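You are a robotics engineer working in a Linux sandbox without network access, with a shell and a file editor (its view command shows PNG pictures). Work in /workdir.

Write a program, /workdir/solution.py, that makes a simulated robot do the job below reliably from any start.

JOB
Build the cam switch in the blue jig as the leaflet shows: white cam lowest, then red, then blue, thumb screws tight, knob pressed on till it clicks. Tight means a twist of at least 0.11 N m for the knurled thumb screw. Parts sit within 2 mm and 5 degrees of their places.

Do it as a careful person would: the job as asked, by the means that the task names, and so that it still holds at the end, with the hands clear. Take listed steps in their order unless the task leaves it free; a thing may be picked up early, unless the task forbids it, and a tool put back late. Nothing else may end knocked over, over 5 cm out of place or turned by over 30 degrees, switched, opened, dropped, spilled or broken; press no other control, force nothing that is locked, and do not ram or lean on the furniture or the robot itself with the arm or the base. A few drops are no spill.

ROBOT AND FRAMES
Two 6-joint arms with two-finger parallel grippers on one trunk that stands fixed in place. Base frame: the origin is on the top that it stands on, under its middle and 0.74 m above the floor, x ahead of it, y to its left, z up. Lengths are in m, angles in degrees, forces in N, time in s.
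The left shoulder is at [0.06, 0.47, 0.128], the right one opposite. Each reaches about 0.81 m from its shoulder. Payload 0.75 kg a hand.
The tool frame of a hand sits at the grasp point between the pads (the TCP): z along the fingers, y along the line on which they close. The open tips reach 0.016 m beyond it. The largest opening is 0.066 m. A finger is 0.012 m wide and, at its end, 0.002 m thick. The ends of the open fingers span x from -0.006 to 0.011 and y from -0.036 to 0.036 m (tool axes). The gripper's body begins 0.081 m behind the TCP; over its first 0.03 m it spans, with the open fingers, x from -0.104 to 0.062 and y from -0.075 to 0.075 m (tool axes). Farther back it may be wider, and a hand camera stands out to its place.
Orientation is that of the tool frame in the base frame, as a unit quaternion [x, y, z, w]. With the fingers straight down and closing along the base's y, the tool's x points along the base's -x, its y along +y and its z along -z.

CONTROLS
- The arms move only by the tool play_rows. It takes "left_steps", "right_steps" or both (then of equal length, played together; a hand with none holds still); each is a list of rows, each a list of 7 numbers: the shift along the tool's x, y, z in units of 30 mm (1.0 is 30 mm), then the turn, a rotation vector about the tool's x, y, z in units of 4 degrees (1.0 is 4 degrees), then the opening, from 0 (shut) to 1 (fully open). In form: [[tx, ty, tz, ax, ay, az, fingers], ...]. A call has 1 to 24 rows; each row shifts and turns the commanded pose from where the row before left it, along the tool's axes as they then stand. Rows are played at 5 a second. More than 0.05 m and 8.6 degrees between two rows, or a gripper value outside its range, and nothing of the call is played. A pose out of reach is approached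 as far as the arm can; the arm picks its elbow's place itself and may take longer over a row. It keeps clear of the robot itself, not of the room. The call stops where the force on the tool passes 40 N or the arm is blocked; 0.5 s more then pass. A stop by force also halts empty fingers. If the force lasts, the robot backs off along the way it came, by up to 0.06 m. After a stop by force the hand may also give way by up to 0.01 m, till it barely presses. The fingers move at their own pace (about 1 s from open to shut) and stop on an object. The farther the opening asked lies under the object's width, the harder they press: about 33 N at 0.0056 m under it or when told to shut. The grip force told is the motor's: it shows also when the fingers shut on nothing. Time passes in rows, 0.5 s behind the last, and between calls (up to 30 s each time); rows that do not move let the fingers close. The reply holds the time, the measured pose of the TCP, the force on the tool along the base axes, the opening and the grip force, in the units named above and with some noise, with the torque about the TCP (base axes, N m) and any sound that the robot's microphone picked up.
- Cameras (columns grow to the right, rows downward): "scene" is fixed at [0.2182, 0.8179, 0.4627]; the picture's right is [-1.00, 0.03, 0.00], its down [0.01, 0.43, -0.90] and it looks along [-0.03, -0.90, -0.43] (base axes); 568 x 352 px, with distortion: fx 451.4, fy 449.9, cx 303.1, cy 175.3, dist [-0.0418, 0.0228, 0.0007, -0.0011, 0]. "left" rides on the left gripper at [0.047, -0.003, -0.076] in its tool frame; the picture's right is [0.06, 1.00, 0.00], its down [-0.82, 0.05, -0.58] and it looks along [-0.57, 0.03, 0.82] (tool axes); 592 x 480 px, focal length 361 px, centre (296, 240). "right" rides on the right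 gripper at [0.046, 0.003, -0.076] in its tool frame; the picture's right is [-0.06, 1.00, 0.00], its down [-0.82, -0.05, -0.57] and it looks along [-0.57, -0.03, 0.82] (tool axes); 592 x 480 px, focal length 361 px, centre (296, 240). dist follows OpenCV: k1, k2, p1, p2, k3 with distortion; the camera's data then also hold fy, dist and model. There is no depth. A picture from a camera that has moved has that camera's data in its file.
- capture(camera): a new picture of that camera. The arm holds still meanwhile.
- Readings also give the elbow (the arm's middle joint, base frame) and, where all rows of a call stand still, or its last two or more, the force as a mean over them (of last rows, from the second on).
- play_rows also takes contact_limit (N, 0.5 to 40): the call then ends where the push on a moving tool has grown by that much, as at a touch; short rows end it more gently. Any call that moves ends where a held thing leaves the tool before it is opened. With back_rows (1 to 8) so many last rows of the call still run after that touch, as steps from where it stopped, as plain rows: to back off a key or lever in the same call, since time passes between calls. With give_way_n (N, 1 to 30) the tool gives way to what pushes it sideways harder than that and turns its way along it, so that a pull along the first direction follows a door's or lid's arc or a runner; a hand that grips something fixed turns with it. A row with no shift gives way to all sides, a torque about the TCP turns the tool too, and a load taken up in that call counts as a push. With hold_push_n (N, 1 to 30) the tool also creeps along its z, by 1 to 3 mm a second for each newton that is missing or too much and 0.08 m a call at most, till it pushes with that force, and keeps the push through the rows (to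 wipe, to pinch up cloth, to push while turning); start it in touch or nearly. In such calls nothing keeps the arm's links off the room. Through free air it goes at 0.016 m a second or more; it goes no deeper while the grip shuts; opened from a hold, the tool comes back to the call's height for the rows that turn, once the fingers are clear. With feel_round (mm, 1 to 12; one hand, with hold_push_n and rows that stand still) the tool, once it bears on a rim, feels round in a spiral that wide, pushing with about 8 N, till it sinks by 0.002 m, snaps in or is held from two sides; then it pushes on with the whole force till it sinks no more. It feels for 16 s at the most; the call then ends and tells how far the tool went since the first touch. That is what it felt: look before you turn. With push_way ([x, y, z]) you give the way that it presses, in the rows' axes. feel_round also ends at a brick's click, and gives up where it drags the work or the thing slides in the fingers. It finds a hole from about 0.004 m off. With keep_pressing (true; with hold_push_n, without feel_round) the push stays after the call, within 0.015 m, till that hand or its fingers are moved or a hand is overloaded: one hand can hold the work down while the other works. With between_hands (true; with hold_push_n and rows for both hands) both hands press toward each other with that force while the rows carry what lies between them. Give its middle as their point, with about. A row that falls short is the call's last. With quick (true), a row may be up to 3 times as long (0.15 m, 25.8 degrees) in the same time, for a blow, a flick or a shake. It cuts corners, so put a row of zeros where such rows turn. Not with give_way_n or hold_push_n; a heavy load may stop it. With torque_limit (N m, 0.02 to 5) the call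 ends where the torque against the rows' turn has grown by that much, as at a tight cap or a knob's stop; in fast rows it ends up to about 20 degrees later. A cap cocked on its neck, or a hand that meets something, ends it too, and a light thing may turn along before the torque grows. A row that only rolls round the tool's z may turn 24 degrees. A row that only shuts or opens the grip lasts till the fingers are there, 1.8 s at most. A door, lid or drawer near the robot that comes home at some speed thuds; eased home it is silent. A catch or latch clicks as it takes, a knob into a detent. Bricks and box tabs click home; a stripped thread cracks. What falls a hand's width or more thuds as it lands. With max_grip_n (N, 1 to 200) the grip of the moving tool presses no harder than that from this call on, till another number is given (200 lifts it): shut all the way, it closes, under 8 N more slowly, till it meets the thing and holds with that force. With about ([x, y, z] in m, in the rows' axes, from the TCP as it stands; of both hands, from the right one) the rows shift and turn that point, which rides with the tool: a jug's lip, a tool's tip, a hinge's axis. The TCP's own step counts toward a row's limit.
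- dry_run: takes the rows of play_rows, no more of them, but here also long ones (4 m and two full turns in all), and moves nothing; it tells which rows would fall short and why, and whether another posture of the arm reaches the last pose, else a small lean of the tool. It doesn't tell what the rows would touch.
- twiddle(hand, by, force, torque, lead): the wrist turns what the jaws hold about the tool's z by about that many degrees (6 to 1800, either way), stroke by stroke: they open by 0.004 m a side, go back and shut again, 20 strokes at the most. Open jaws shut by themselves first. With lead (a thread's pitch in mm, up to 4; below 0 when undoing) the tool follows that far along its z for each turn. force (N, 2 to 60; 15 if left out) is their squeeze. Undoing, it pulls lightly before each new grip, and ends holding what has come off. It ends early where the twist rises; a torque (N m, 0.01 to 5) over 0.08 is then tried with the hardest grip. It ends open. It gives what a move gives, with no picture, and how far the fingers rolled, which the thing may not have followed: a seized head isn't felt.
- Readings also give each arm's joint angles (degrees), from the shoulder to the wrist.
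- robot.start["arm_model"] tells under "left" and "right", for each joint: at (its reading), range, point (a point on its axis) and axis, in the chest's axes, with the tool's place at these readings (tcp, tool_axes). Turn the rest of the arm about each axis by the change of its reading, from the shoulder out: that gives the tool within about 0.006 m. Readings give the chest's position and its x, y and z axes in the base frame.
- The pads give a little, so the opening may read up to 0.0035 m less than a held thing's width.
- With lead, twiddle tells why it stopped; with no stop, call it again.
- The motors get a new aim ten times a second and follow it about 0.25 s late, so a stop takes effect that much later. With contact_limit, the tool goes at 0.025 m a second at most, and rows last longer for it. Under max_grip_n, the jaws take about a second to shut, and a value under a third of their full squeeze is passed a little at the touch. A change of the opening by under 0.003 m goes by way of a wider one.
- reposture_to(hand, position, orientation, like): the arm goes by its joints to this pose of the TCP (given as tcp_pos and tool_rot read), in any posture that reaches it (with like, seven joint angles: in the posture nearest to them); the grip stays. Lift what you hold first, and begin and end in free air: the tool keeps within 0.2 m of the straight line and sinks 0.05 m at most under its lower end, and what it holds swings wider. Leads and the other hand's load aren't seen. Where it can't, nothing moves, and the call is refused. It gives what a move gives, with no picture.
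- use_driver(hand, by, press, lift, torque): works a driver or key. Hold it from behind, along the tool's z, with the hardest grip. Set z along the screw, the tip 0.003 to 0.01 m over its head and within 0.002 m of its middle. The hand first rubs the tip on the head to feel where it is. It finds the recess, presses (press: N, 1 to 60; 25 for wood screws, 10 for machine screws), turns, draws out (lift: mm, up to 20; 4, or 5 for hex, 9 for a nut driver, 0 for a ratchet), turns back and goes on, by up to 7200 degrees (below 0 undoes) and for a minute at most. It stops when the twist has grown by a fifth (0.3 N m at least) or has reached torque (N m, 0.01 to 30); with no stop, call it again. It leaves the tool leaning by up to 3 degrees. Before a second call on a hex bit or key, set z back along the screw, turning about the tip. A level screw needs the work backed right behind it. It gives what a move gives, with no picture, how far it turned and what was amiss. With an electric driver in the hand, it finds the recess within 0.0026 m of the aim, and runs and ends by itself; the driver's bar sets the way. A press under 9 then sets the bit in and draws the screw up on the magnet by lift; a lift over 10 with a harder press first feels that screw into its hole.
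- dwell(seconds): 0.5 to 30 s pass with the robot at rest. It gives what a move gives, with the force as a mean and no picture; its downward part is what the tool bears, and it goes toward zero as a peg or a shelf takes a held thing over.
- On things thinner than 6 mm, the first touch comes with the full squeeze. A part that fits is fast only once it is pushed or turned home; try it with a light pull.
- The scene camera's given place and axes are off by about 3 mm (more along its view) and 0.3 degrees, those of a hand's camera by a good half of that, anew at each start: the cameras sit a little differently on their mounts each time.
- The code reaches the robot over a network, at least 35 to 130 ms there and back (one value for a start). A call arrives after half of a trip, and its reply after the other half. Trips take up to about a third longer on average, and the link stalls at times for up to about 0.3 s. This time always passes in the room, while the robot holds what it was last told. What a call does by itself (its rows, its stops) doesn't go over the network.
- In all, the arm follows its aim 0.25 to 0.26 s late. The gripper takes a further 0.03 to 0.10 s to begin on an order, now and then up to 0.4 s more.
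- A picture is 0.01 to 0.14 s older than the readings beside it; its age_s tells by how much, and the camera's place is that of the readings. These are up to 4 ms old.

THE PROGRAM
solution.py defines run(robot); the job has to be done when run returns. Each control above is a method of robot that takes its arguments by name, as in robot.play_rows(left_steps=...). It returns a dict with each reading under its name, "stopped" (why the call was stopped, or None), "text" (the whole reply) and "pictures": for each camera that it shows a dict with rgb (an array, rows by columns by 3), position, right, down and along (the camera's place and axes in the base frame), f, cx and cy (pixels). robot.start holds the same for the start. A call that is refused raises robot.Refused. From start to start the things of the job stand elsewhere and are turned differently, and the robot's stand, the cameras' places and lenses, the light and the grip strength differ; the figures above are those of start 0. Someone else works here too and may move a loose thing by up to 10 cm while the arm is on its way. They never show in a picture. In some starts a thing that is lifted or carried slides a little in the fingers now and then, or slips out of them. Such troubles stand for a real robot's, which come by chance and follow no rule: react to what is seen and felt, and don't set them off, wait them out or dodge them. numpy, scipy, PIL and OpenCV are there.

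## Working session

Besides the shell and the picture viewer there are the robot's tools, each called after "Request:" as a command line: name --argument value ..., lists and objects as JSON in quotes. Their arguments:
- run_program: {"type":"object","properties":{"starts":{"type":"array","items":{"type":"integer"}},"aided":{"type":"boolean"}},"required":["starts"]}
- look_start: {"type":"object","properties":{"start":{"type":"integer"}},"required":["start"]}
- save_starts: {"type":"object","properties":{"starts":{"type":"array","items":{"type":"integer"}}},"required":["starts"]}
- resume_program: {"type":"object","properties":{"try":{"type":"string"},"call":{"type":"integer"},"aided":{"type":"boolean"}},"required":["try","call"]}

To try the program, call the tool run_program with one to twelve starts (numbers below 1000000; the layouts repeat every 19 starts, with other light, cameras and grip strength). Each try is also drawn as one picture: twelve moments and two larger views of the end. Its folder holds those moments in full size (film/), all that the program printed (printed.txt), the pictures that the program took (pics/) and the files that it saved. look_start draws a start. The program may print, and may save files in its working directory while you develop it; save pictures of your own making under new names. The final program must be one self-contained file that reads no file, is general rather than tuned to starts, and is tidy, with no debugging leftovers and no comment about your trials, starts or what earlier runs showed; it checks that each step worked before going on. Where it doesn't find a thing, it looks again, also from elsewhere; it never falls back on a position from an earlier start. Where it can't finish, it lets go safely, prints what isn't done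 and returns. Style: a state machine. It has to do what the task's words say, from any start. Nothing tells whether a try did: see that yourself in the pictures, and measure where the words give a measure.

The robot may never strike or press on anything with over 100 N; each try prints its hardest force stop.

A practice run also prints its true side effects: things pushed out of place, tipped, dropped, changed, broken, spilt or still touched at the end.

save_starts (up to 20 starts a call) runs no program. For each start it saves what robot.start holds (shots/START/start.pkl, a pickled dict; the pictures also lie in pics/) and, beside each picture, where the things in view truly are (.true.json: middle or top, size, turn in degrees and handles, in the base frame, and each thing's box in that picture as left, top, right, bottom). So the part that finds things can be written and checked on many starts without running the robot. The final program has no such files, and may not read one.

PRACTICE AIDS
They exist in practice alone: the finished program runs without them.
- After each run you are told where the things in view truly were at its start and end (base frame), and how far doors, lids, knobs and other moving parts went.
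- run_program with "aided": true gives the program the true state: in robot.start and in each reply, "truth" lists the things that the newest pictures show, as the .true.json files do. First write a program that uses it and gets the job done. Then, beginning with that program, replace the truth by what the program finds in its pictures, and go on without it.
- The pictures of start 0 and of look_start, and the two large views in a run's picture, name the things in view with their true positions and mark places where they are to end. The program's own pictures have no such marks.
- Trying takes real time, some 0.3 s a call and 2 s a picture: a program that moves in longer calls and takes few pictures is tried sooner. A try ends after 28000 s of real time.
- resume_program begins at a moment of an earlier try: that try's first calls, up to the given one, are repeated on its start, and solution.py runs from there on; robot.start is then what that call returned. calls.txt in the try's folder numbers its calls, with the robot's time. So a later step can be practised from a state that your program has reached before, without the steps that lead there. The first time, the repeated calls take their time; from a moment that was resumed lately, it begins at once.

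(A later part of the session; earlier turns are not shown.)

```bash
cd /workdir && sed -n 288,400p src/job.py
```

```text
                                guess @ pose((0, 0, by))) for by in (0, 3, 6, 10, 14))
        note_fit(view, 'placed', members, fit, blockers, gap(guess, fit.place))  #dev
        return gap(guess, fit.place)[2] - 0.3 if fit.score > 0.42 else np.inf

    def is_seated(self, name, seat, proud=0.0):
        """Whether a part shows in its seat, or at most so far proud of it, from here or from elsewhere."""
        views = chain([self.plan.arm.look()], (self.view_of((self.bench.jig @ seat)[:3, 3], turn) for turn in (45, -45)))
        return any(view is not None and -3 < self.height_in_seat(view, name, seat) < 3 + proud for view in views)

    # -- states: finding

    def survey(self):
        """Looks over the table with both hands' cameras."""
        for arm in self.arms:
            arm.regain_aim()
            arm.move(lookout(arm, *SURVEY[0]), 45)
        for arm, station in product(self.arms, SURVEY):
            arm.move(lookout(arm, *station), 45, 1)
            self.views.append(arm.look())
        self.bench.find_jig(self.views)
        if self.bench.jig is None:
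            return self.give_up
        for view in self.views:
            self.bench.ground.add(view, view.silhouette(SHAPES['jig'], view.place(self.bench.jig), 12))
        return self.calibrate

    def calibrate(self):
        """Each hand looks at the jig from close by; then the earlier pictures are read again."""
        rough = len(self.bench.calibration.sightings)
        for arm in self.arms:
            self.park(arm)
        for arm in self.arms:
            good = 0
            for back, height, turn in ((45, 150, 0), (60, 130, 35), (60, 130, -35), (80, 180, 0), (45, 150, 70), (45, 150, -70)):
                if good < 2 and self.visit(arm, self.bench.jig[:3, 3], back, height, turn * arm.side):
                    self.views.append(arm.look())
                    good += self.bench.find_empty_jig(self.views[-1])
            self.park(arm)
            if not good:
                return self.give_up
        del self.bench.calibration.sightings[:rough]
        self.bench.calibration.solve(4)
        self.bench.find_jig(self.views[:2 * len(SURVEY)])
        self.bench.ground = Ground()
        while self.views:
            self.bench.take_in(self.views.pop(0))
        self.bench.add_screws()
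        return self.choose

    def seek(self):
        """Looks for the part that is due: round where it was last, then all over the table."""
        self.sought, name = True, self.step.name
        spots = sorted(SPOTS, key=lambda spot: np.linalg.norm(spot - self.last_seen))
        for spot, turn in [(self.last_seen * (1, 1, 0), turn) for turn in (0, 55, -55)] + [(spot, 0) for spot in spots]:
            view = self.view_of(spot, turn)
            if view is not None:
                self.bench.take_in(view)
                if name == 'screw':
                    self.bench.add_screws()
                if not self.bench.lacks(name):
                    break
        return self.choose

    def choose(self):
        if len(self.bench.built) >= LIMIT: return dev_end(self)  #dev
        if len(self.bench.built) == len(STEPS):
            return self.finish
        if self.bench.lacks(self.step.name) and not self.sought and not self.turnings:
            return self.seek
        self.attempts += 1
        if self.attempts > 12:
            return self.give_up
        if self.turnings:
            return self.reach_head
        things = self.bench.named(self.step.name)
        plan = self.first_feasible(self.plans(things))
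        if plan is None:
            self.last_seen = things[0].pose[:3, 3] if things else self.last_seen
            return self.give_up if self.sought else self.seek
        self.plan, self.last_seen, self.sought, self.hitches = plan, plan.thing.pose[:3, 3], False, 0
        note_plan(self)  #dev
        return self.approach

    # -- states: taking

    def approach(self):
        """Looks at the part from above, and goes on if it lies as planned."""
        arm, thing = self.plan.arm, self.plan.thing
        before, pick = thing.pose, thing.pose @ self.plan.hold.taking
        room = self.room_at(pick, thing, self.plan.opening)
        self.make_way(arm)
        for back, arm.grip in ((18, FULL_OPENING), (0, FULL_OPENING), (0, self.plan.opening))[thing.name not in LARGE:]:
            hover = hovering(pick) @ pose((back, 0, 0))
            if self.room_at(hover, thing, arm.grip) > (8 if arm.grip == FULL_OPENING else -2) and self.travel(arm, hover):
                break
        else:
            self.failed.append(pick)
            return self.choose
        view = arm.look()
        shown = self.bench.take_in(view)
        fit = self.find_screw(view, thing) if thing.name == 'screw' else shown.get(thing)
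        if fit is None or fit.score < 0.4 or thing.name != self.step.name:
            thing.misses += 1
            self.failed.append(pick)
            return self.choose
        place = view.camera() @ fit.place
        self.target = place if thing.name == 'screw' else levelled(place, place[2, 3])
        if abs(wrap(yaw_of(place) - yaw_of(before))) > np.pi / 2 and thing.name != 'foot':
            self.target = self.target @ HALF_TURN
        off = gap(before, self.target)
        hemmed = self.room_at(self.target @ self.plan.hold.taking, thing, self.plan.opening) < min(room - 2, 3)
        moved = np.linalg.norm(off[:2]) > 12 or abs(off[5]) > 0.15 or hemmed
        return self.choose if moved and thing.name != 'screw' else self.grasp
```

```bash
cd /workdir && cat src/bench.py src/parts.py
```

```text
# ---------------------------------------------------------------- what is known of the workbench

Step = namedtuple('Step', 'name seat mouth')
STEPS = [Step('foot', (0, 0, 16), 6)]
for base, cam_name in ((34, 'white cam'), (52, 'red cam'), (70, 'blue cam')):
    STEPS += [Step('deck', (0, 0, base), 10.3), Step('bridge', (21, 0, base + 3.2), 14.8),
              Step('bridge', (-21, 0, base + 3.2), 14.8), Step(cam_name, (0, 0, base + 3), 15)]
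STEPS += [Step('housing', (0, 0, 88), 10.3), Step('star wheel', (0, 0, 91), 11), Step('plate', (0, 0, 102), 28.3),
          Step('screw', (21, 21, 25), 86), Step('screw', (-21, -21, 25), 86),
          Step('dial ring', (0, 0, 111), 19.3), Step('knob', (0, 0, 120.2), 10)]
HALF_TURN = upright((0, 0, 0), np.pi)


class Thing:
    """A loose part: its pose, and how much the pictures speak for each name."""

    def __init__(self, name, place):
        self.name, self.pose, self.votes, self.misses = name, place, {}, 0

    def vote(self, name, place, weight):
        self.votes[name] = self.votes.get(name, 0) + weight
        self.name = max(self.votes, key=self.votes.get)
        if name == self.name:
            self.pose, self.misses = place, 0

    def ousts(self, other, other_shown):
        """Two things cannot lie in one place: of one name the one seen last counts, else the one seen best."""
        room = sum(SHAPES[thing.name].high[:2].min() for thing in (self, other)) - 4
        if other is self or 'screw' in (self.name, other.name) or math.dist(self.pose[:2, 3], other.pose[:2, 3]) > room:
            return False
        return not other_shown if other.name == self.name else self.votes[self.name] > other.votes[other.name]


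def key_evidence(view, name, place):
    """How much better the cut corner shows where this pose has it than at the other end."""
    members, sides = [(SHAPES[name], np.eye(4))], []
    for turned in (place, place @ HALF_TURN):
        points, tangents, _ = visible_edges(view, members, turned)
        apart = cKDTree(SHAPES[name].points).query(points * (-1, -1, 1))[0] > 1.2
        if apart.any():
            offsets, strengths = view.crossings(*edge_normals(view, turned, points[apart], tangents[apart]), 3)
            sides.append(((np.minimum(1, strengths / 5) * np.exp(-0.5 * (offsets / 1.2) ** 2)).max(1) - 0.5).sum())
        else:
            sides.append(0.0)
    note('keyed', name, np.array(sides) / 100)  #dev
    return sides[0] - sides[1]


def keyed(view, name, fit):
    """Turns a fit by half a turn if its cut corner shows at the other end."""
    if key_evidence(view, name, fit.place) >= 0:
        return fit
    return fit_edges(view, [(SHAPES[name], np.eye(4))], fit.place @ HALF_TURN, LOOSE, (), (3, 2))


class Bench:
    """The jig with what is built in it, and the loose parts round it."""

    def __init__(self, models):
        self.calibration, self.ground = Calibration(models), Ground()
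        self.things, self.built = [], []

    @property
    def jig(self):
        return self.calibration.jig

    def members(self):
        return [(SHAPES['jig'], np.eye(4))] + [(SHAPES[name], place) for name, place in self.built]

    def wanted(self, name):
        return sum(step.name == name for step in STEPS[len(self.built):])

    def named(self, name):
        """The likeliest things of a name, no more than are still loose."""
        found = [thing for thing in self.things if thing.name == name and thing.misses < 2]
        return sorted(found, key=lambda thing: -thing.votes[name])[:self.wanted(name) or 1]

    def lacks(self, name):
        return len(self.named(name)) < self.wanted(name)

    def expect(self, name, place):
        """Notes a thing that should be at a place."""
        self.things.append(Thing(name, place))
        self.things[-1].vote(name, place, 1)

    def obstacles(self, without=None, near=None):
        placed = [(thing.name, thing.pose) for thing in self.things if thing is not without]
        if self.jig is not None:
            placed += [('jig', self.jig)] + [(name, self.jig @ place) for name, place in self.built]
        return [obstacle for name, place in placed if near is None or math.dist(place[:2, 3], near[:2, 3]) < 220
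                for obstacle in obstacles_of(name, place)]

    def find_jig(self, views):
        """Finds the jig in any of these views, and lets those that agree with the best one teach the arms."""
        found = [(merit, view, keyed(view, 'jig', fit)) for view in views
                 for _, fit, merit in search(view, ['jig'], LOOSE, np.zeros_like(view.free))]
        for _, view, fit in sorted(found, key=lambda entry: -entry[0]):
            off = np.zeros(6) if self.jig is None else gap(self.jig, view.camera() @ fit.place)
            if np.linalg.norm(off[:3]) < 50 and np.linalg.norm(off[3:]) < 0.25:
                self.calibration.learn(view, fit, True)
        self.calibration.solve(4)

    def find_empty_jig(self, view):
        """Looks for the jig where it should be, allowing for an arm that is not yet known well."""
        guesses = [view.place(self.jig @ upright((0, 0, 0), turn)) for turn in np.radians([0, 3, -3, 6, -6])]
        fit = best_fit(view, 'jig', guesses, 35, LOOSE)
        note_fit(view, 'stack', self.members(), fit, (), gap(guesses[0], fit.place))  #dev
        if fit.score < 0.72 or fit.count < 700:
            return False
        self.calibration.learn(view, fit, True)
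        self.calibration.solve(4)
        return True

    def find_stack(self, view, blockers=()):
        """The fit of the jig and the parts in it; a good one also teaches the arm."""
        members, guess, spread = self.members(), view.place(self.jig), np.array([3, 3, 2, 0.012, 0.012, 0.02])
        fit = fit_edges(view, members, guess, spread, blockers, (5, 3, 2))
        for radius in (5, 20):
            start = slide(view, members, guess, int(radius * view.focal / np.linalg.norm(guess[:3, 3])), blockers)[1]
            other = fit_edges(view, members, guess, spread * (1 if radius == 5 else 3), blockers, (6, 3, 2), start)
            fit = other if other.score > fit.score + 0.004 * radius and other.count > 10 * radius else fit
            if fit.score > 0.55:
                break
        note_fit(view, 'stack', members, fit, blockers, gap(guess, fit.place))  #dev
        if fit.score > 0.5 and fit.count > 120:
            self.calibration.learn(view, fit, True)
            self.calibration.solve(1)
        return fit

    def find_top(self, view, stack, blockers):
        """The jig's pose as the front plate has it: the layers under it have some play."""
        members = self.members()
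        top = [(SHAPES[name], place) for name, place in self.built if name in ('star wheel', 'plate', 'dial ring')]
        blockers = list(blockers) + [(shape, stack.place @ place) for shape, place in members if shape is SHAPES['screw']]
        fit = best_of(fit_edges(view, top, stack.place, np.array([1.5, 1.5, 0.3, 0.002, 0.002, 0.04]), blockers, (6, 3, 2),
                                stack.place @ upright((0, 0, 0), turn)) for turn in (0, 0.04, -0.04))
        note_fit(view, 'top', top, fit, blockers, gap(stack.place, fit.place))  #dev
        return fit if fit.score > 0.5 and fit.count > 60 else stack

    def take_in(self, view, spread=LYING):
        """Brings the list of loose things up to date with a view; returns those it showed, with their fits."""
        blockers = [(shape, view.place(self.jig @ place)) for shape, place in self.members()]
        blockers += [(SHAPES['screw'], view.place(thing.pose)) for thing in self.things if thing.name == 'screw']
        taken = np.zeros_like(view.free)
        for shape, place in blockers:
            taken |= view.silhouette(shape, place, 3)
        known = [(thing.name, thing.pose) for thing in self.things]
        found = search(view, [name for name in LARGE if name != 'jig'], spread, taken, blockers, known)
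        for name, fit, _ in found:
            self.calibration.learn(view, fit)
        self.calibration.solve(1)
        blockers += [(SHAPES[name], fit.place) for name, fit, _ in found]
        found += search(view, [name for name in KINDS if name not in LARGE], LYING, taken, blockers, known)
        shown = {}
        for name, fit, merit in found:
            fit = keyed(view, name, fit) if name == 'foot' else fit
            note_fit(view, name, [(SHAPES[name], np.eye(4))], fit, blockers[:0], merit)  #dev
            place = view.camera() @ fit.place
            near = [thing for thing in self.things if thing.name != 'screw' and thing not in shown
                    and np.linalg.norm((thing.pose - place)[:2, 3]) < 16]
            if not near:
                self.things.append(Thing(name, place))
            thing = near[0] if near else self.things[-1]
            thing.vote(name, levelled(place), merit)
            if thing.name == name:
                shown[thing] = fit
        self.things = [thing for thing in self.things if (thing in shown or not self.is_gone(view, thing))
                       and not any(other.ousts(thing, thing in shown) for other in self.things if other in shown or thing in shown)]
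        for thing in self.things:
            if thing.name == 'screw':
                thing.pose = min(self.holes(), key=lambda hole: math.dist(hole[:3, 3], thing.pose[:3, 3]), default=thing.pose)
        self.ground.add(view, taken)
        return shown

    @staticmethod
    def is_gone(view, thing):
        """Whether a view shows bare table where a thing was."""
        place = view.place(thing.pose)
        body = view.silhouette(SHAPES[thing.name], place, 3)
        if thing.name == 'screw' or body.sum() < 150 or not view.shows(view.project(carry(place, SHAPES[thing.name].points))).all():
            return False
        return view.colours['table'][body].mean() > 0.93

    def holes(self):
        """Where the screws stand in the holder, which is bolted down."""
        return [holder.pose @ pose((24 * side, 0, 3)) for holder, side in product(self.named('holder'), SIDES)]

    def add_screws(self):
        self.things = [thing for thing in self.things if thing.name != 'screw']
        for hole in self.holes():
            self.expect('screw', hole)

# ---------------------------------------------------------------- the parts (mm; z from the underside)

SIDES = (1, -1)
CORNERS = [(a, b) for a in SIDES for b in SIDES]


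def slab(top, bottom=0.0):
    """A square layer of the switch with its two screw holes."""
    body = Block(box(29, 29, 3.1), [(bottom, 0.6), (bottom + 0.6, 0), (top - 0.5, 0), (top, 0.5)], faint=(0,))
    return [body] + [Block(oval(3.15), [(bottom, 0), (top - 1, 0), (top, -1)], (21 * s, 21 * s), hole=True, faint=(0,))
                     for s in SIDES]


def pins(top):
    return [Block(oval(3.75), [(top, 0), (top + 2.9, 0), (top + 5, 1.55)], (21 * s, -21 * s)) for s in SIDES]


def well(radius, top):
    return [Block(oval(radius), [(3, 0), (top - 0.6, 0), (top, -0.6)], hole=True),
            Block(oval(7.85), [(0, 0), (3, 0)], hole=True, faint=(0,))]


def tang(top):
    return Block(box(6, 3.5), [(top - 10.2, 0), (top - 2, 0), (top, 1.2)])


def mark(outline, height, at=(0, 0)):
    return Block(outline, [(height, 0)], at)


def cam(turn):
    return [Block(oval(12.1, 9.9, turn), [(0, 0), (14, 0)]), tang(25)]


def star_outline():
    angles = np.arange(16) * np.pi / 8
    return np.c_[np.cos(angles), np.sin(angles)] * np.tile([13.75, 11.25], 8)[:, None]


SHAPES = {name: Shape(blocks) for name, blocks in {
    'jig': [Block(box(64.1, 42.05, 5), [(0, 0.6), (0.6, 0), (16, 0)], faint=(0,)),
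            Block(box(50, 39, 6), [(16, 0), (22, 0)]),
            Block(box(40.45, 29.45, (0, 0, 9.3, 0)), [(16, 0), (20.5, 0), (22, -1.5)], hole=True)]
    + [Block(oval(4.4), [(16, 0), (17.5, 0)], (57.1 * a, 30.1 * b)) for a, b in CORNERS]
    + [mark(oval(2.05), 22, (45.7 * a, 18.1 * b)) for a, b in CORNERS],
    'foot': [Block(box(40, 29, (1.5, 1.5, 9.1, 1.5)), [(0, 1), (1.2, 0), (6.7, 0)], faint=(0,)),
             Block(box(29, 29, 3.1), [(6.7, 0), (17.5, 0), (18, 0.5)]), mark(oval(10.1), 18), tang(28.3)]
    + slab(18, 6.7)[1:] + pins(18) + [mark(oval(2.75), 8, (34.6 * s, 0)) for s in SIDES],
    'deck': slab(18) + pins(18) + well(12.95, 18)
    + [Block(box(5.3, 12.3), [(3.2, 0), (17.2, 0), (18, -0.8)], (21 * s, 0), hole=True) for s in SIDES],
    'housing': slab(14) + pins(14) + well(15, 14) + [mark(box(0.65, 11), 14, (17.7 * s, 0)) for s in SIDES],
    'plate': slab(9) + [Block(oval(7.5), [(0, 0), (9, 0)], hole=True)]
    + [Block(oval(2.6), [(9, 0), (12.3, 0), (13.8, 1.3)], (14 * s, 0)) for s in SIDES],
    'bridge': [Block(box(5.05, 12.05), [(0, 0), (12, 0)])]
    + [mark(box(3.7, 11.6), 12.6)] + [mark(oval(2), 13.6, (0, 8.15 * s)) for s in SIDES],
    'white cam': cam(0),
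    'red cam': cam(60),
    'blue cam': cam(120),
    'star wheel': [Block(star_outline(), [(0, 0), (10.1, 0)], core=Block(oval(11.25), [(0, 0), (10.1, 0)])),
                   Block(oval(6.95), [(10.1, 0), (28.4, 0), (29.2, 0.8)]), tang(39.2)],
    'dial ring': [Block(oval(20.5), [(0, 0.6), (0.6, 0), (8.8, 0)], faint=(0,)),
                  Block(oval(7.7), [(0, 0), (8.8, 0)], hole=True)]
    + [mark(box(2.7, 0.6), 8.8, (16.25 * s, 0)) for s in SIDES]
    + [mark(oval(radius), 8.8, (0, 16 * s)) for s in SIDES for radius in (1.8, 2.7)],
    'knob': [Block(oval(12.4), [(0, 0), (11, 0)]), Block(box(6.2, 20, 3.6), [(11.8, 0), (26.2, 0), (27, 0.8)]),
             mark(box(1, 18.6), 27)],
    'holder': [Block(box(40.2, 31, 3), [(0, 0), (2, 0)], faint=(0,)), Block(box(40.1, 17.9, 4), [(2, 0), (45, 0)])]
    + [mark(oval(3.5), 45, (24 * s, 0)) for s in SIDES] + [mark(oval(3.75), 2.5, (0, 24.5 * s)) for s in SIDES],
    'screw': [Block(oval(2.3), [(0, 0), (86, 0)]), mark(oval(2.35), 14), Block(oval(7.6), [(86, 0), (101.8, 0)])],
    'screw head': [Block(oval(7.5), [(86.4, 0), (101.6, 0)])],
}.items()}


class Fingers:
    """The outline of both fingers in the tool's frame, as the hand's camera sees it."""
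    OUTLINE = np.array([(-22.9, 5.85, -42.1), (-1.74, 0, 16.4), (7.97, 0.55, 17.9), (13.54, 15.1, -11.8)])

    def __init__(self, opening):
        self.lines = np.array([(self.OUTLINE + (0, opening / 2, 0)) * (1, s, 1) for s in SIDES])
        pieces = [(a, b, int(np.linalg.norm(b - a))) for line in self.lines for a, b in zip(line, line[1:])]
        self.points = np.vstack([np.linspace(a, b, 2 * n + 1)[1::2] for a, b, n in pieces])
        self.tangents = np.vstack([np.tile(unit(b - a), (n, 1)) for a, b, n in pieces])
        self.weights = np.ones(len(self.points))

    def facing(self, eye):
        return np.arange(len(self.points))

    def mask(self, picture, place):
        """Marks the pixels that the fingers cover."""
        covered = np.zeros(picture.free.shape, np.uint8)
        for (root, heel, tip, back), side in zip(self.lines, SIDES):
            root, knee = root + (root - heel) * 0.15, back + (back - tip) * 0.68
            corners = [root, heel, tip, knee, knee + (0, 90 * side, 0), root + (0, 130 * side, 0)]
            cv2.fillPoly(covered, [np.round(picture.project(carry(place, corners))).astype(np.int32)], 1)
        picture.free = cv2.dilate(covered, np.ones((7, 7), np.uint8)) == 0
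```

```bash
cd /workdir && cat src/find.py src/model.py src/devtools.py
```

```text
# ---------------------------------------------------------------- finding things on the table

Kind = namedtuple('Kind', 'count colour radius height period')
KINDS = {
    'jig': Kind(1, 'blue', 45, 16, 360),
    'holder': Kind(1, 'dark', 32, 25, 180),
    'deck': Kind(3, 'grey', 32, 14, 180),
    'plate': Kind(1, 'grey', 32, 8, 180),
    'foot': Kind(1, 'dark', 34, 14, 360),
    'housing': Kind(1, 'dark', 32, 12, 180),
    'dial ring': Kind(1, 'yellow', 21, 7, 180),
    'knob': Kind(1, 'red', 17, 16, 180),
    'star wheel': Kind(1, 'brass', 14, 8, 180),
    'red cam': Kind(1, 'red', 13, 11, 180),
    'blue cam': Kind(1, 'blue', 13, 11, 180),
    'white cam': Kind(1, 'pale', 13, 11, 180),
    'bridge': Kind(6, 'coppered', 11, 9, 180),
}
LARGE = [name for name, kind in KINDS.items() if kind.radius > 30]
LOOSE = np.array([9, 9, 9, 0.06, 0.06, 0.1])
LYING = np.array([6, 6, 2, 0.012, 0.012, 0.15])


class View(Picture):
    """A hand camera's picture, with the arm's state when it was taken."""

    def __init__(self, data, model, joints, mount, opening):
        super().__init__(data)
        self.model, self.joints, self.mount = model, joints, mount
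        Fingers(opening).mask(self, inverse(mount))
        self.colours = self.sort_colours()

    def camera(self):
        return self.model.tool(self.joints) @ self.mount

    def place(self, in_world):
        return inverse(self.camera()) @ in_world

    def faces(self, in_world):
        """Whether a place is near enough and within the picture."""
        point = self.place(in_world)[:3, 3]
        return 20 < point[2] < 420 and bool(self.shows(self.project(point)))

    def sort_colours(self):
        """Masks of the parts' colours, measured against the table's green."""
        level = np.log(cv2.GaussianBlur(self.tone, (0, 0), 0.8) + 5)
        tint = np.dstack([level[..., 0] - level[..., 1], level[..., 2] - level[..., 1], level[..., 1]])
        green = self.free & (np.hypot(tint[..., 0] + 0.18, tint[..., 1] + 0.12) < 0.11)
        table = np.median(tint[green], 0) if green.sum() > 3000 else (-0.17, -0.12, 4.9)
        red, blue, light = np.moveaxis(tint - table, 2, 0)
        solid = np.hypot(red, blue) > 0.1
        neutral = solid & (np.hypot(red - 0.17, blue - 0.13) < 0.14)
        colours = {'table': ~solid, 'red': (red > 0.6) & (blue > -0.15), 'blue': (blue > 0.27) & (red < 0.1),
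                   'yellow': (blue < -0.5) & (red < 0.5), 'brass': (blue < -0.15) & (red < 0.45),
                   'grey': neutral & (light > -0.4), 'pale': neutral & (light > -0.9), 'dark': neutral & (light < 0.1),
                   'copper': (red > 0.3) & (blue < 0.05), 'glare': (light > 0.25) | ((light > 0.1) & (blue < 0))}
        colours['coppered'] = solid & ~colours['blue'] & (red < 0.95) & (colours['copper'] | (np.abs(light) > 0.3))
        return colours

    def silhouette(self, shape, place, grown=0):
        covered = np.zeros(self.free.shape, np.uint8)
        points = carry(place, shape.points)
        if points[:, 2].min() > 5:
            hull = cv2.convexHull(np.round(self.project(points)).astype(np.int32))
            cv2.fillConvexPoly(covered, hull, 1)
            if grown:
                cv2.polylines(covered, [hull], True, 1, 2 * grown)
        return covered > 0


def seeds_of(view, kind, taken):
    """Places on the table where a patch of a part's colour and size stands out."""
    camera, cell = view.camera(), 2.0
    corner = camera[:2, 3] + 110 * unit(camera[:2, 2]) - 300
    grid = np.stack(np.meshgrid(np.arange(300), np.arange(300)), -1) * cell + corner
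    seen = carry(inverse(camera), np.dstack([grid, np.full((300, 300), kind.height)]))
    pixels = view.project(seen)
    valid = (view.shows(pixels) & (seen[..., 2] > 20)).astype(np.float32)
    patch = view.sample((view.colours[kind.colour] & ~taken).astype(np.float32), pixels) * valid
    inner, outer = (cv2.GaussianBlur(patch, (0, 0), k * kind.radius / cell) for k in (0.55, 1.1))
    table = view.sample(view.colours['table'].astype(np.float32), pixels) * valid
    green, shown = (cv2.GaussianBlur(layer, (0, 0), 1.4 * kind.radius / cell) for layer in (table, valid))
    contrast = (inner - outer) * (seen[..., 2] < 420) * (green > 0.4 * shown)
    peaks = (contrast > 0.1) & (contrast == cv2.dilate(contrast, np.ones((kind.radius,) * 2)))
    return grid[peaks][np.argsort(-contrast[peaks])]


def best_fit(view, name, guesses, radius, spread, blockers=()):
    """Fits a part from the most promising of some guessed poses."""
    members = [(SHAPES[name], np.eye(4))]
    depth = max(guesses[0][2, 3], 50)
    tries = sorted((slide(view, members, guess, int(radius * view.focal / depth) + 2, blockers) + (guess,)
                    for guess in guesses), key=lambda tried: -tried[0])
    fit, guess = max(((fit_edges(view, members, guess, spread, blockers, (6, 3, 2), start), guess)
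                      for _, start, guess in tries[:3]), key=lambda tried: tried[0].score)
    return polished(view, members, guess, spread, fit, blockers) if name in LARGE and 0.5 < fit.score < 0.8 else fit


def shows_copper(view, place):
    """Whether a bridge's copper top shows where this pose has it."""
    pixels = view.project(carry(place, list(product(np.linspace(-2.8, 2.8, 7), np.linspace(-5, 5, 9), [12.8]))))
    return view.sample((view.colours['copper'] | view.colours['glare']).astype(np.float32), pixels).mean() > 0.7


def merit(view, name, fit, taken):
    """How surely a fit is that part: by its edges, its colour, the table round it and how much of it shows."""
    shape, kind = SHAPES[name], KINDS[name]
    facing = shape.facing(inverse(fit.place)[:3, 3])
    inside = view.silhouette(shape, fit.place) & view.free
    around = view.silhouette(shape, fit.place, 7) & ~view.silhouette(shape, fit.place, 2) & view.free & ~taken
    if fit.score < 0.6 or fit.count < 0.65 * shape.weights[facing].sum() or inside.sum() < 60 or around.sum() < 30:
        return 0.0
    table = view.colours['table']
    if (view.colours[kind.colour] & ~taken)[inside].mean() < 0.3 or table[inside].mean() > 0.5 or table[around].mean() < 0.45:
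        return 0.0
    if name == 'bridge' and (not shows_copper(view, fit.place) or fit.score < 0.72 and table[around].mean() < 0.58):
        return 0.0
    return (fit.score - 0.5) * fit.count


def search(view, names, spread, taken, blockers=(), known=()):
    """Every part of these names in a view, as (name, fit, merit); marks the pixels that they take."""
    found = []
    for name in names:
        kind = KINDS[name]
        turns = np.radians(np.arange(0, kind.period, 10 if kind.radius > 20 else 15))
        groups = [[view.place(upright((*seed, 0), turn)) for turn in turns]
                  for seed in seeds_of(view, kind, taken)[:kind.count + 5]]
        groups += [[view.place(place)] for other, place in known if other == name and view.faces(place)]
        for guesses in groups:
            fit = best_fit(view, name, guesses, 0.5 * kind.radius, spread, blockers)
            found.append((merit(view, name, fit, taken), name, fit))
    kept = []
    for score, name, fit in sorted(found, key=lambda entry: -entry[0]):
        body = view.silhouette(SHAPES[name], fit.place)
        if score and taken[body].mean() < 0.4:
            taken |= body
            kept.append((name, fit, score))
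    return kept


def tipped_screw(view, place, before, trust):
    """Tips a held screw toward or from the camera till its light threaded end lies on the picture's."""
    front = unit(inverse(place)[:3, 3] * (1, 1, 0))
    side = np.cross(Z, front)
    across = np.array([(0, -4.2), (2, -1.1), (2.3, 0), (2, 1.1), (0, 4.2)]) @ (front, side)
    points = np.r_[np.linspace(34, 16, 7), np.linspace(12, 2, 5), -2.5, -4.5][:, None, None] * Z + across
    places = np.array([place @ pose(94 * Z, rotation_of(side * tip)) @ pose(-94 * Z) for tip in np.radians(np.arange(-7, 7.1, 0.125))])
    level = np.log(view.sample(view.tone, np.array([view.project(carry(tried, points)) for tried in places])) + 10)
    tone = np.concatenate([level.mean(-1, keepdims=True), 3 * (level - level.mean(-1, keepdims=True))], -1)
    shank, thread = tone[:, :7, 1:4].mean(2), tone[:, 7:12, 1:4].mean(2)
    usual = thread.mean(1, keepdims=True)

    def contrast(first, second, pool=np.mean):
        return np.log(pool(np.linalg.norm(first - second, axis=-1), 1) + 0.08)

    scores = (contrast(thread[:, :2].mean(1, keepdims=True), shank[:, -1:])
              + contrast(thread[:, -2:].mean(1, keepdims=True), tone[:, 12:, 1:4].mean(1))
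              + contrast(usual, tone[:, 9:12, ::4].reshape(len(places), -1, 4)) / 2
              - contrast(shank[:, 1:], shank[:, :-1], np.max) - contrast(thread, usual)
              - 4 * np.maximum(0, shank[:, -1, 0] - usual[:, 0, 0] - 0.1)
              - 3 * np.maximum(0, np.linalg.norm(usual[:, 0, 1:], axis=1) - 0.35))
    shifts = (places - before)[:, :3, 3] @ place[:3, :3] @ front
    return places[np.argmax(scores + trust * np.exp(-np.square(shifts / 0.8)))]


class ArmModel:
    """Where a tool truly is for its joint readings: joint offsets, sag and a shift of the shoulder."""
    SPREAD = np.r_[np.radians([1, 0.6, 0.6, 2.2, 1.5, 2.5, 0.3, 0.5, 0.3, 0.6]), 2, 2, 2]

    def __init__(self, side):
        self.shoulder = np.array([60.0, 470.0 * side, 128.0])
        self.errors = np.zeros(13)

    def moments(self, joints):
        """How hard gravity turns each joint, on a scale of about one."""
        tool, points, axes = links(self.shoulder, joints)
        turning = (np.cross(points[3] + 100 * tool[:3, 2] - points, -Z) * axes).sum(1)
        return turning[1:5] / (300, 300, 100, 100)

    def bend(self, moments):
        return self.errors[:6] + np.r_[0, self.errors[6:10] * moments, 0]

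    def links(self, joints, moments=None):
        moments = self.moments(joints) if moments is None else moments
        return links(self.shoulder + self.errors[10:], joints + self.bend(moments))

    def tool(self, joints):
        return self.links(joints)[0]

    def joints(self, tool):
        """The readings at which the tool truly has this pose, or None out of reach."""
        joints = bent = joints_for(self.shoulder + self.errors[10:], tool)
        if bent is None:
            return None
        for _ in range(3):
            joints = bent - self.bend(self.moments(joints))
        return joints if np.all((joints > JOINT_LOW) & (joints < JOINT_HIGH)) else None


class Calibration:
    """Fits both arms' errors so that what they saw lies flat on the table and the jig stays in one place."""
    PLAY = np.radians([0.05, 0.05, 0.05, 0.2, 0.15, 0.2])
    SLACK = np.diag([0.2, 0.2, 0.3, 0.002, 0.002, 0.002]) ** 2

    def __init__(self, models):
        self.models, self.sightings, self.jig = models, [], None

    def learn(self, view, fit, is_jig=False):
        seen, moments = view.mount @ fit.place, view.model.moments(view.joints)
        self.sightings.append((view.model, view.joints, moments, seen, 4 * np.linalg.inv(fit.information), is_jig))
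        if is_jig and self.jig is None:
            self.jig = levelled(view.camera() @ fit.place)

    def solve(self, rounds=2):
        for _ in range(rounds):
            normal = np.diag(np.r_[np.tile(1 / ArmModel.SPREAD ** 2, 2), 1e-6, 1e-6, 1e-2])
            pull = -normal @ np.r_[self.models[0].errors, self.models[1].errors, 0, 0, 0]
            for model, joints, moments, seen, covariance, is_jig in self.sightings:
                tool, points, axes = model.links(joints, moments)
                found = tool @ seen
                rest = self.jig if is_jig else levelled(found)
                back = rest[:3, :3].T
                twists = np.vstack([back @ np.cross(axes, found[:3, 3] - points).T, back @ axes.T])
                jacobian, first = np.zeros((6, 29)), 13 * self.models.index(model)
                jacobian[:, first:first + 13] = np.c_[twists, twists[:, 1:5] * moments, np.vstack([back, 0 * back])]
                jacobian[:, 26:] = -np.eye(6)[:, [0, 1, 5]]
                rows = slice(0, 6) if is_jig else slice(2, 5)
                noise = covariance + twists * self.PLAY ** 2 @ twists.T + self.SLACK
                miss, jacobian, weight = gap(rest, found)[rows], jacobian[rows], np.linalg.inv(noise[rows, rows])
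                weight /= np.sqrt(1 + miss @ weight @ miss / 9)
                normal += jacobian.T @ weight @ jacobian
                pull -= jacobian.T @ weight @ miss
            step = np.linalg.solve(normal, pull)
            for k, model in enumerate(self.models):
                model.errors += step[13 * k:13 * k + 13]
            if self.jig is not None:
                self.jig = nudged(self.jig, [step[26], step[27], 0, 0, 0, step[28]])

import pickle, time, traceback, sys
NOTES=[]; VIEWS=[]; STATE=['',0]; CALLS=[]; SAVED=None
def note(*a): NOTES.append((STATE[0],STATE[1],len(CALLS),*a))
def note_view(arm,view):
    view.number=len(CALLS); note('view',arm.hand,view.joints,view.mount,arm.opening(),arm.model.errors.copy(),view.focal)
def note_fit(view,what,members,fit,blockers,extra):
    nm={id(s):n for n,s in SHAPES.items()}
    note('fit',what,view.number,[(nm.get(id(s)),p) for s,p in members],fit.place,fit.score,fit.count,[(nm.get(id(s)),p) for s,p in blockers],extra)
def note_state(b,state):
    STATE[:]=state.__name__,len(b.bench.built); note('state',b.link.reading['time'],time.process_time())
    if state.__name__ in ('choose','give_up','finish'):
        note('map',b.bench.jig,[(t.name,t.pose,dict(t.votes)) for t in b.bench.things],list(b.bench.built),[(a.model.errors.copy(),a.lags.copy(),a.mount) for a in b.arms],b.bench.ground.depth.astype(np.float16) if not b.bench.built else None)
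    if state.__name__=='choose' and not b.attempts and not b.turnings:
        ms=[a.model for a in b.arms]; g=b.bench.ground
        note('saved',dict(sight=[(ms.index(s[0]),*s[1:]) for s in b.bench.calibration.sightings],jig=b.bench.jig,things=[(t.name,t.pose,dict(t.votes)) for t in b.bench.things],built=list(b.bench.built),
            arms=[(a.model.errors.copy(),a.lags.copy(),a.mount,a.aim,a.sure_of_aim,a.grip) for a in b.arms],ground=(np.packbits(g.green),np.packbits(g.covered))))
def restore(robot,S):
    Arm.measure_mount=lambda s,p:None; pics=robot.start.get('pictures') or {}
    if pics: robot.start['pictures']={h:list(pics.values())[0] for h in ('left','right')}
    b=Builder(robot); B=b.bench; B.calibration.jig=S['jig']; B.built=S['built']
    B.calibration.sightings=[(b.arms[s[0]].model,*s[1:]) for s in S['sight']]
    for n,p,v in S['things']: t=Thing(n,p); t.votes=v; B.things.append(t)
    for a,s in zip(b.arms,S['arms']): a.model.errors,a.lags,a.mount,a.aim,a.sure_of_aim,a.grip=s
    B.ground.green,B.ground.covered=[np.unpackbits(x).reshape(280,200)>0 for x in S['ground']]
    b.screws=[Screw(p) for n,p in B.built if n=='screw']
    for s in b.screws: s.turned=RUN_DOWN
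    b.survey=b.choose; b.run()
def note_plan(b):
    p=b.plan; note('plan',p.cost,p.arm.hand,p.thing.name,p.thing.pose,p.hold.taking,p.hold.width,p.opening,p.seat,p.hold.cost)
class Recorder:
    def __init__(s,robot): s.robot=robot; s.start=robot.start; s.Refused=robot.Refused
    def __getattr__(s,name):
        def call(**k):
            CALLS.append([name,k,None]); r=getattr(s.robot,name)(**k); CALLS[-1][2]={a:b for a,b in r.items() if a not in ('pictures',) and (a!='text' or name not in ('play_rows','capture'))}; return r
        return call
_run=run
def run(robot):
    try: restore(Recorder(robot),SAVED) if SAVED else _run(Recorder(robot))
    except Exception: print(traceback.format_exc()[-350:]); note('error',traceback.format_exc())
    pickle.dump((NOTES,CALLS),open('notes.pkl','wb')); print(STATE)
def note_truth(b):
    if 'truth' in b.link.reading and len(b.screws)==1:
        b.link.call('capture',camera='scene'); note('extra')
        b.link.call('capture',camera=[a for a in b.arms if a is not b.plan.arm][0].hand); note('extra')
def dev_end(b):
    B=b.bench; out=[]
    for k,s in list(enumerate(STEPS))[len(B.built):]:
        B.built=[(x.name,upright(x.seat)) for x in STEPS[:k]]; c=len(CALLS); t=time.process_time()
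        p=b.first_feasible(b.plans(B.named(s.name)))
        if p is None: out.append(f'{s.name}:NONE{[t_.pose[:2,3].round().tolist() for t_ in B.named(s.name)]}/{len(CALLS)-c}')
        else:
            note('feas',k,p.cost,p.arm.hand,p.thing.pose,tuple(p.hold),len(CALLS)-c,time.process_time()-t); B.things.remove(p.thing)
            if p.cost>90 or len(CALLS)-c>30: out.append(f'{s.name}{p.thing.pose[:2,3].round().tolist()}:{p.cost:.0f}/{len(CALLS)-c}')
    print(*out); B.built=[]
    return None
```

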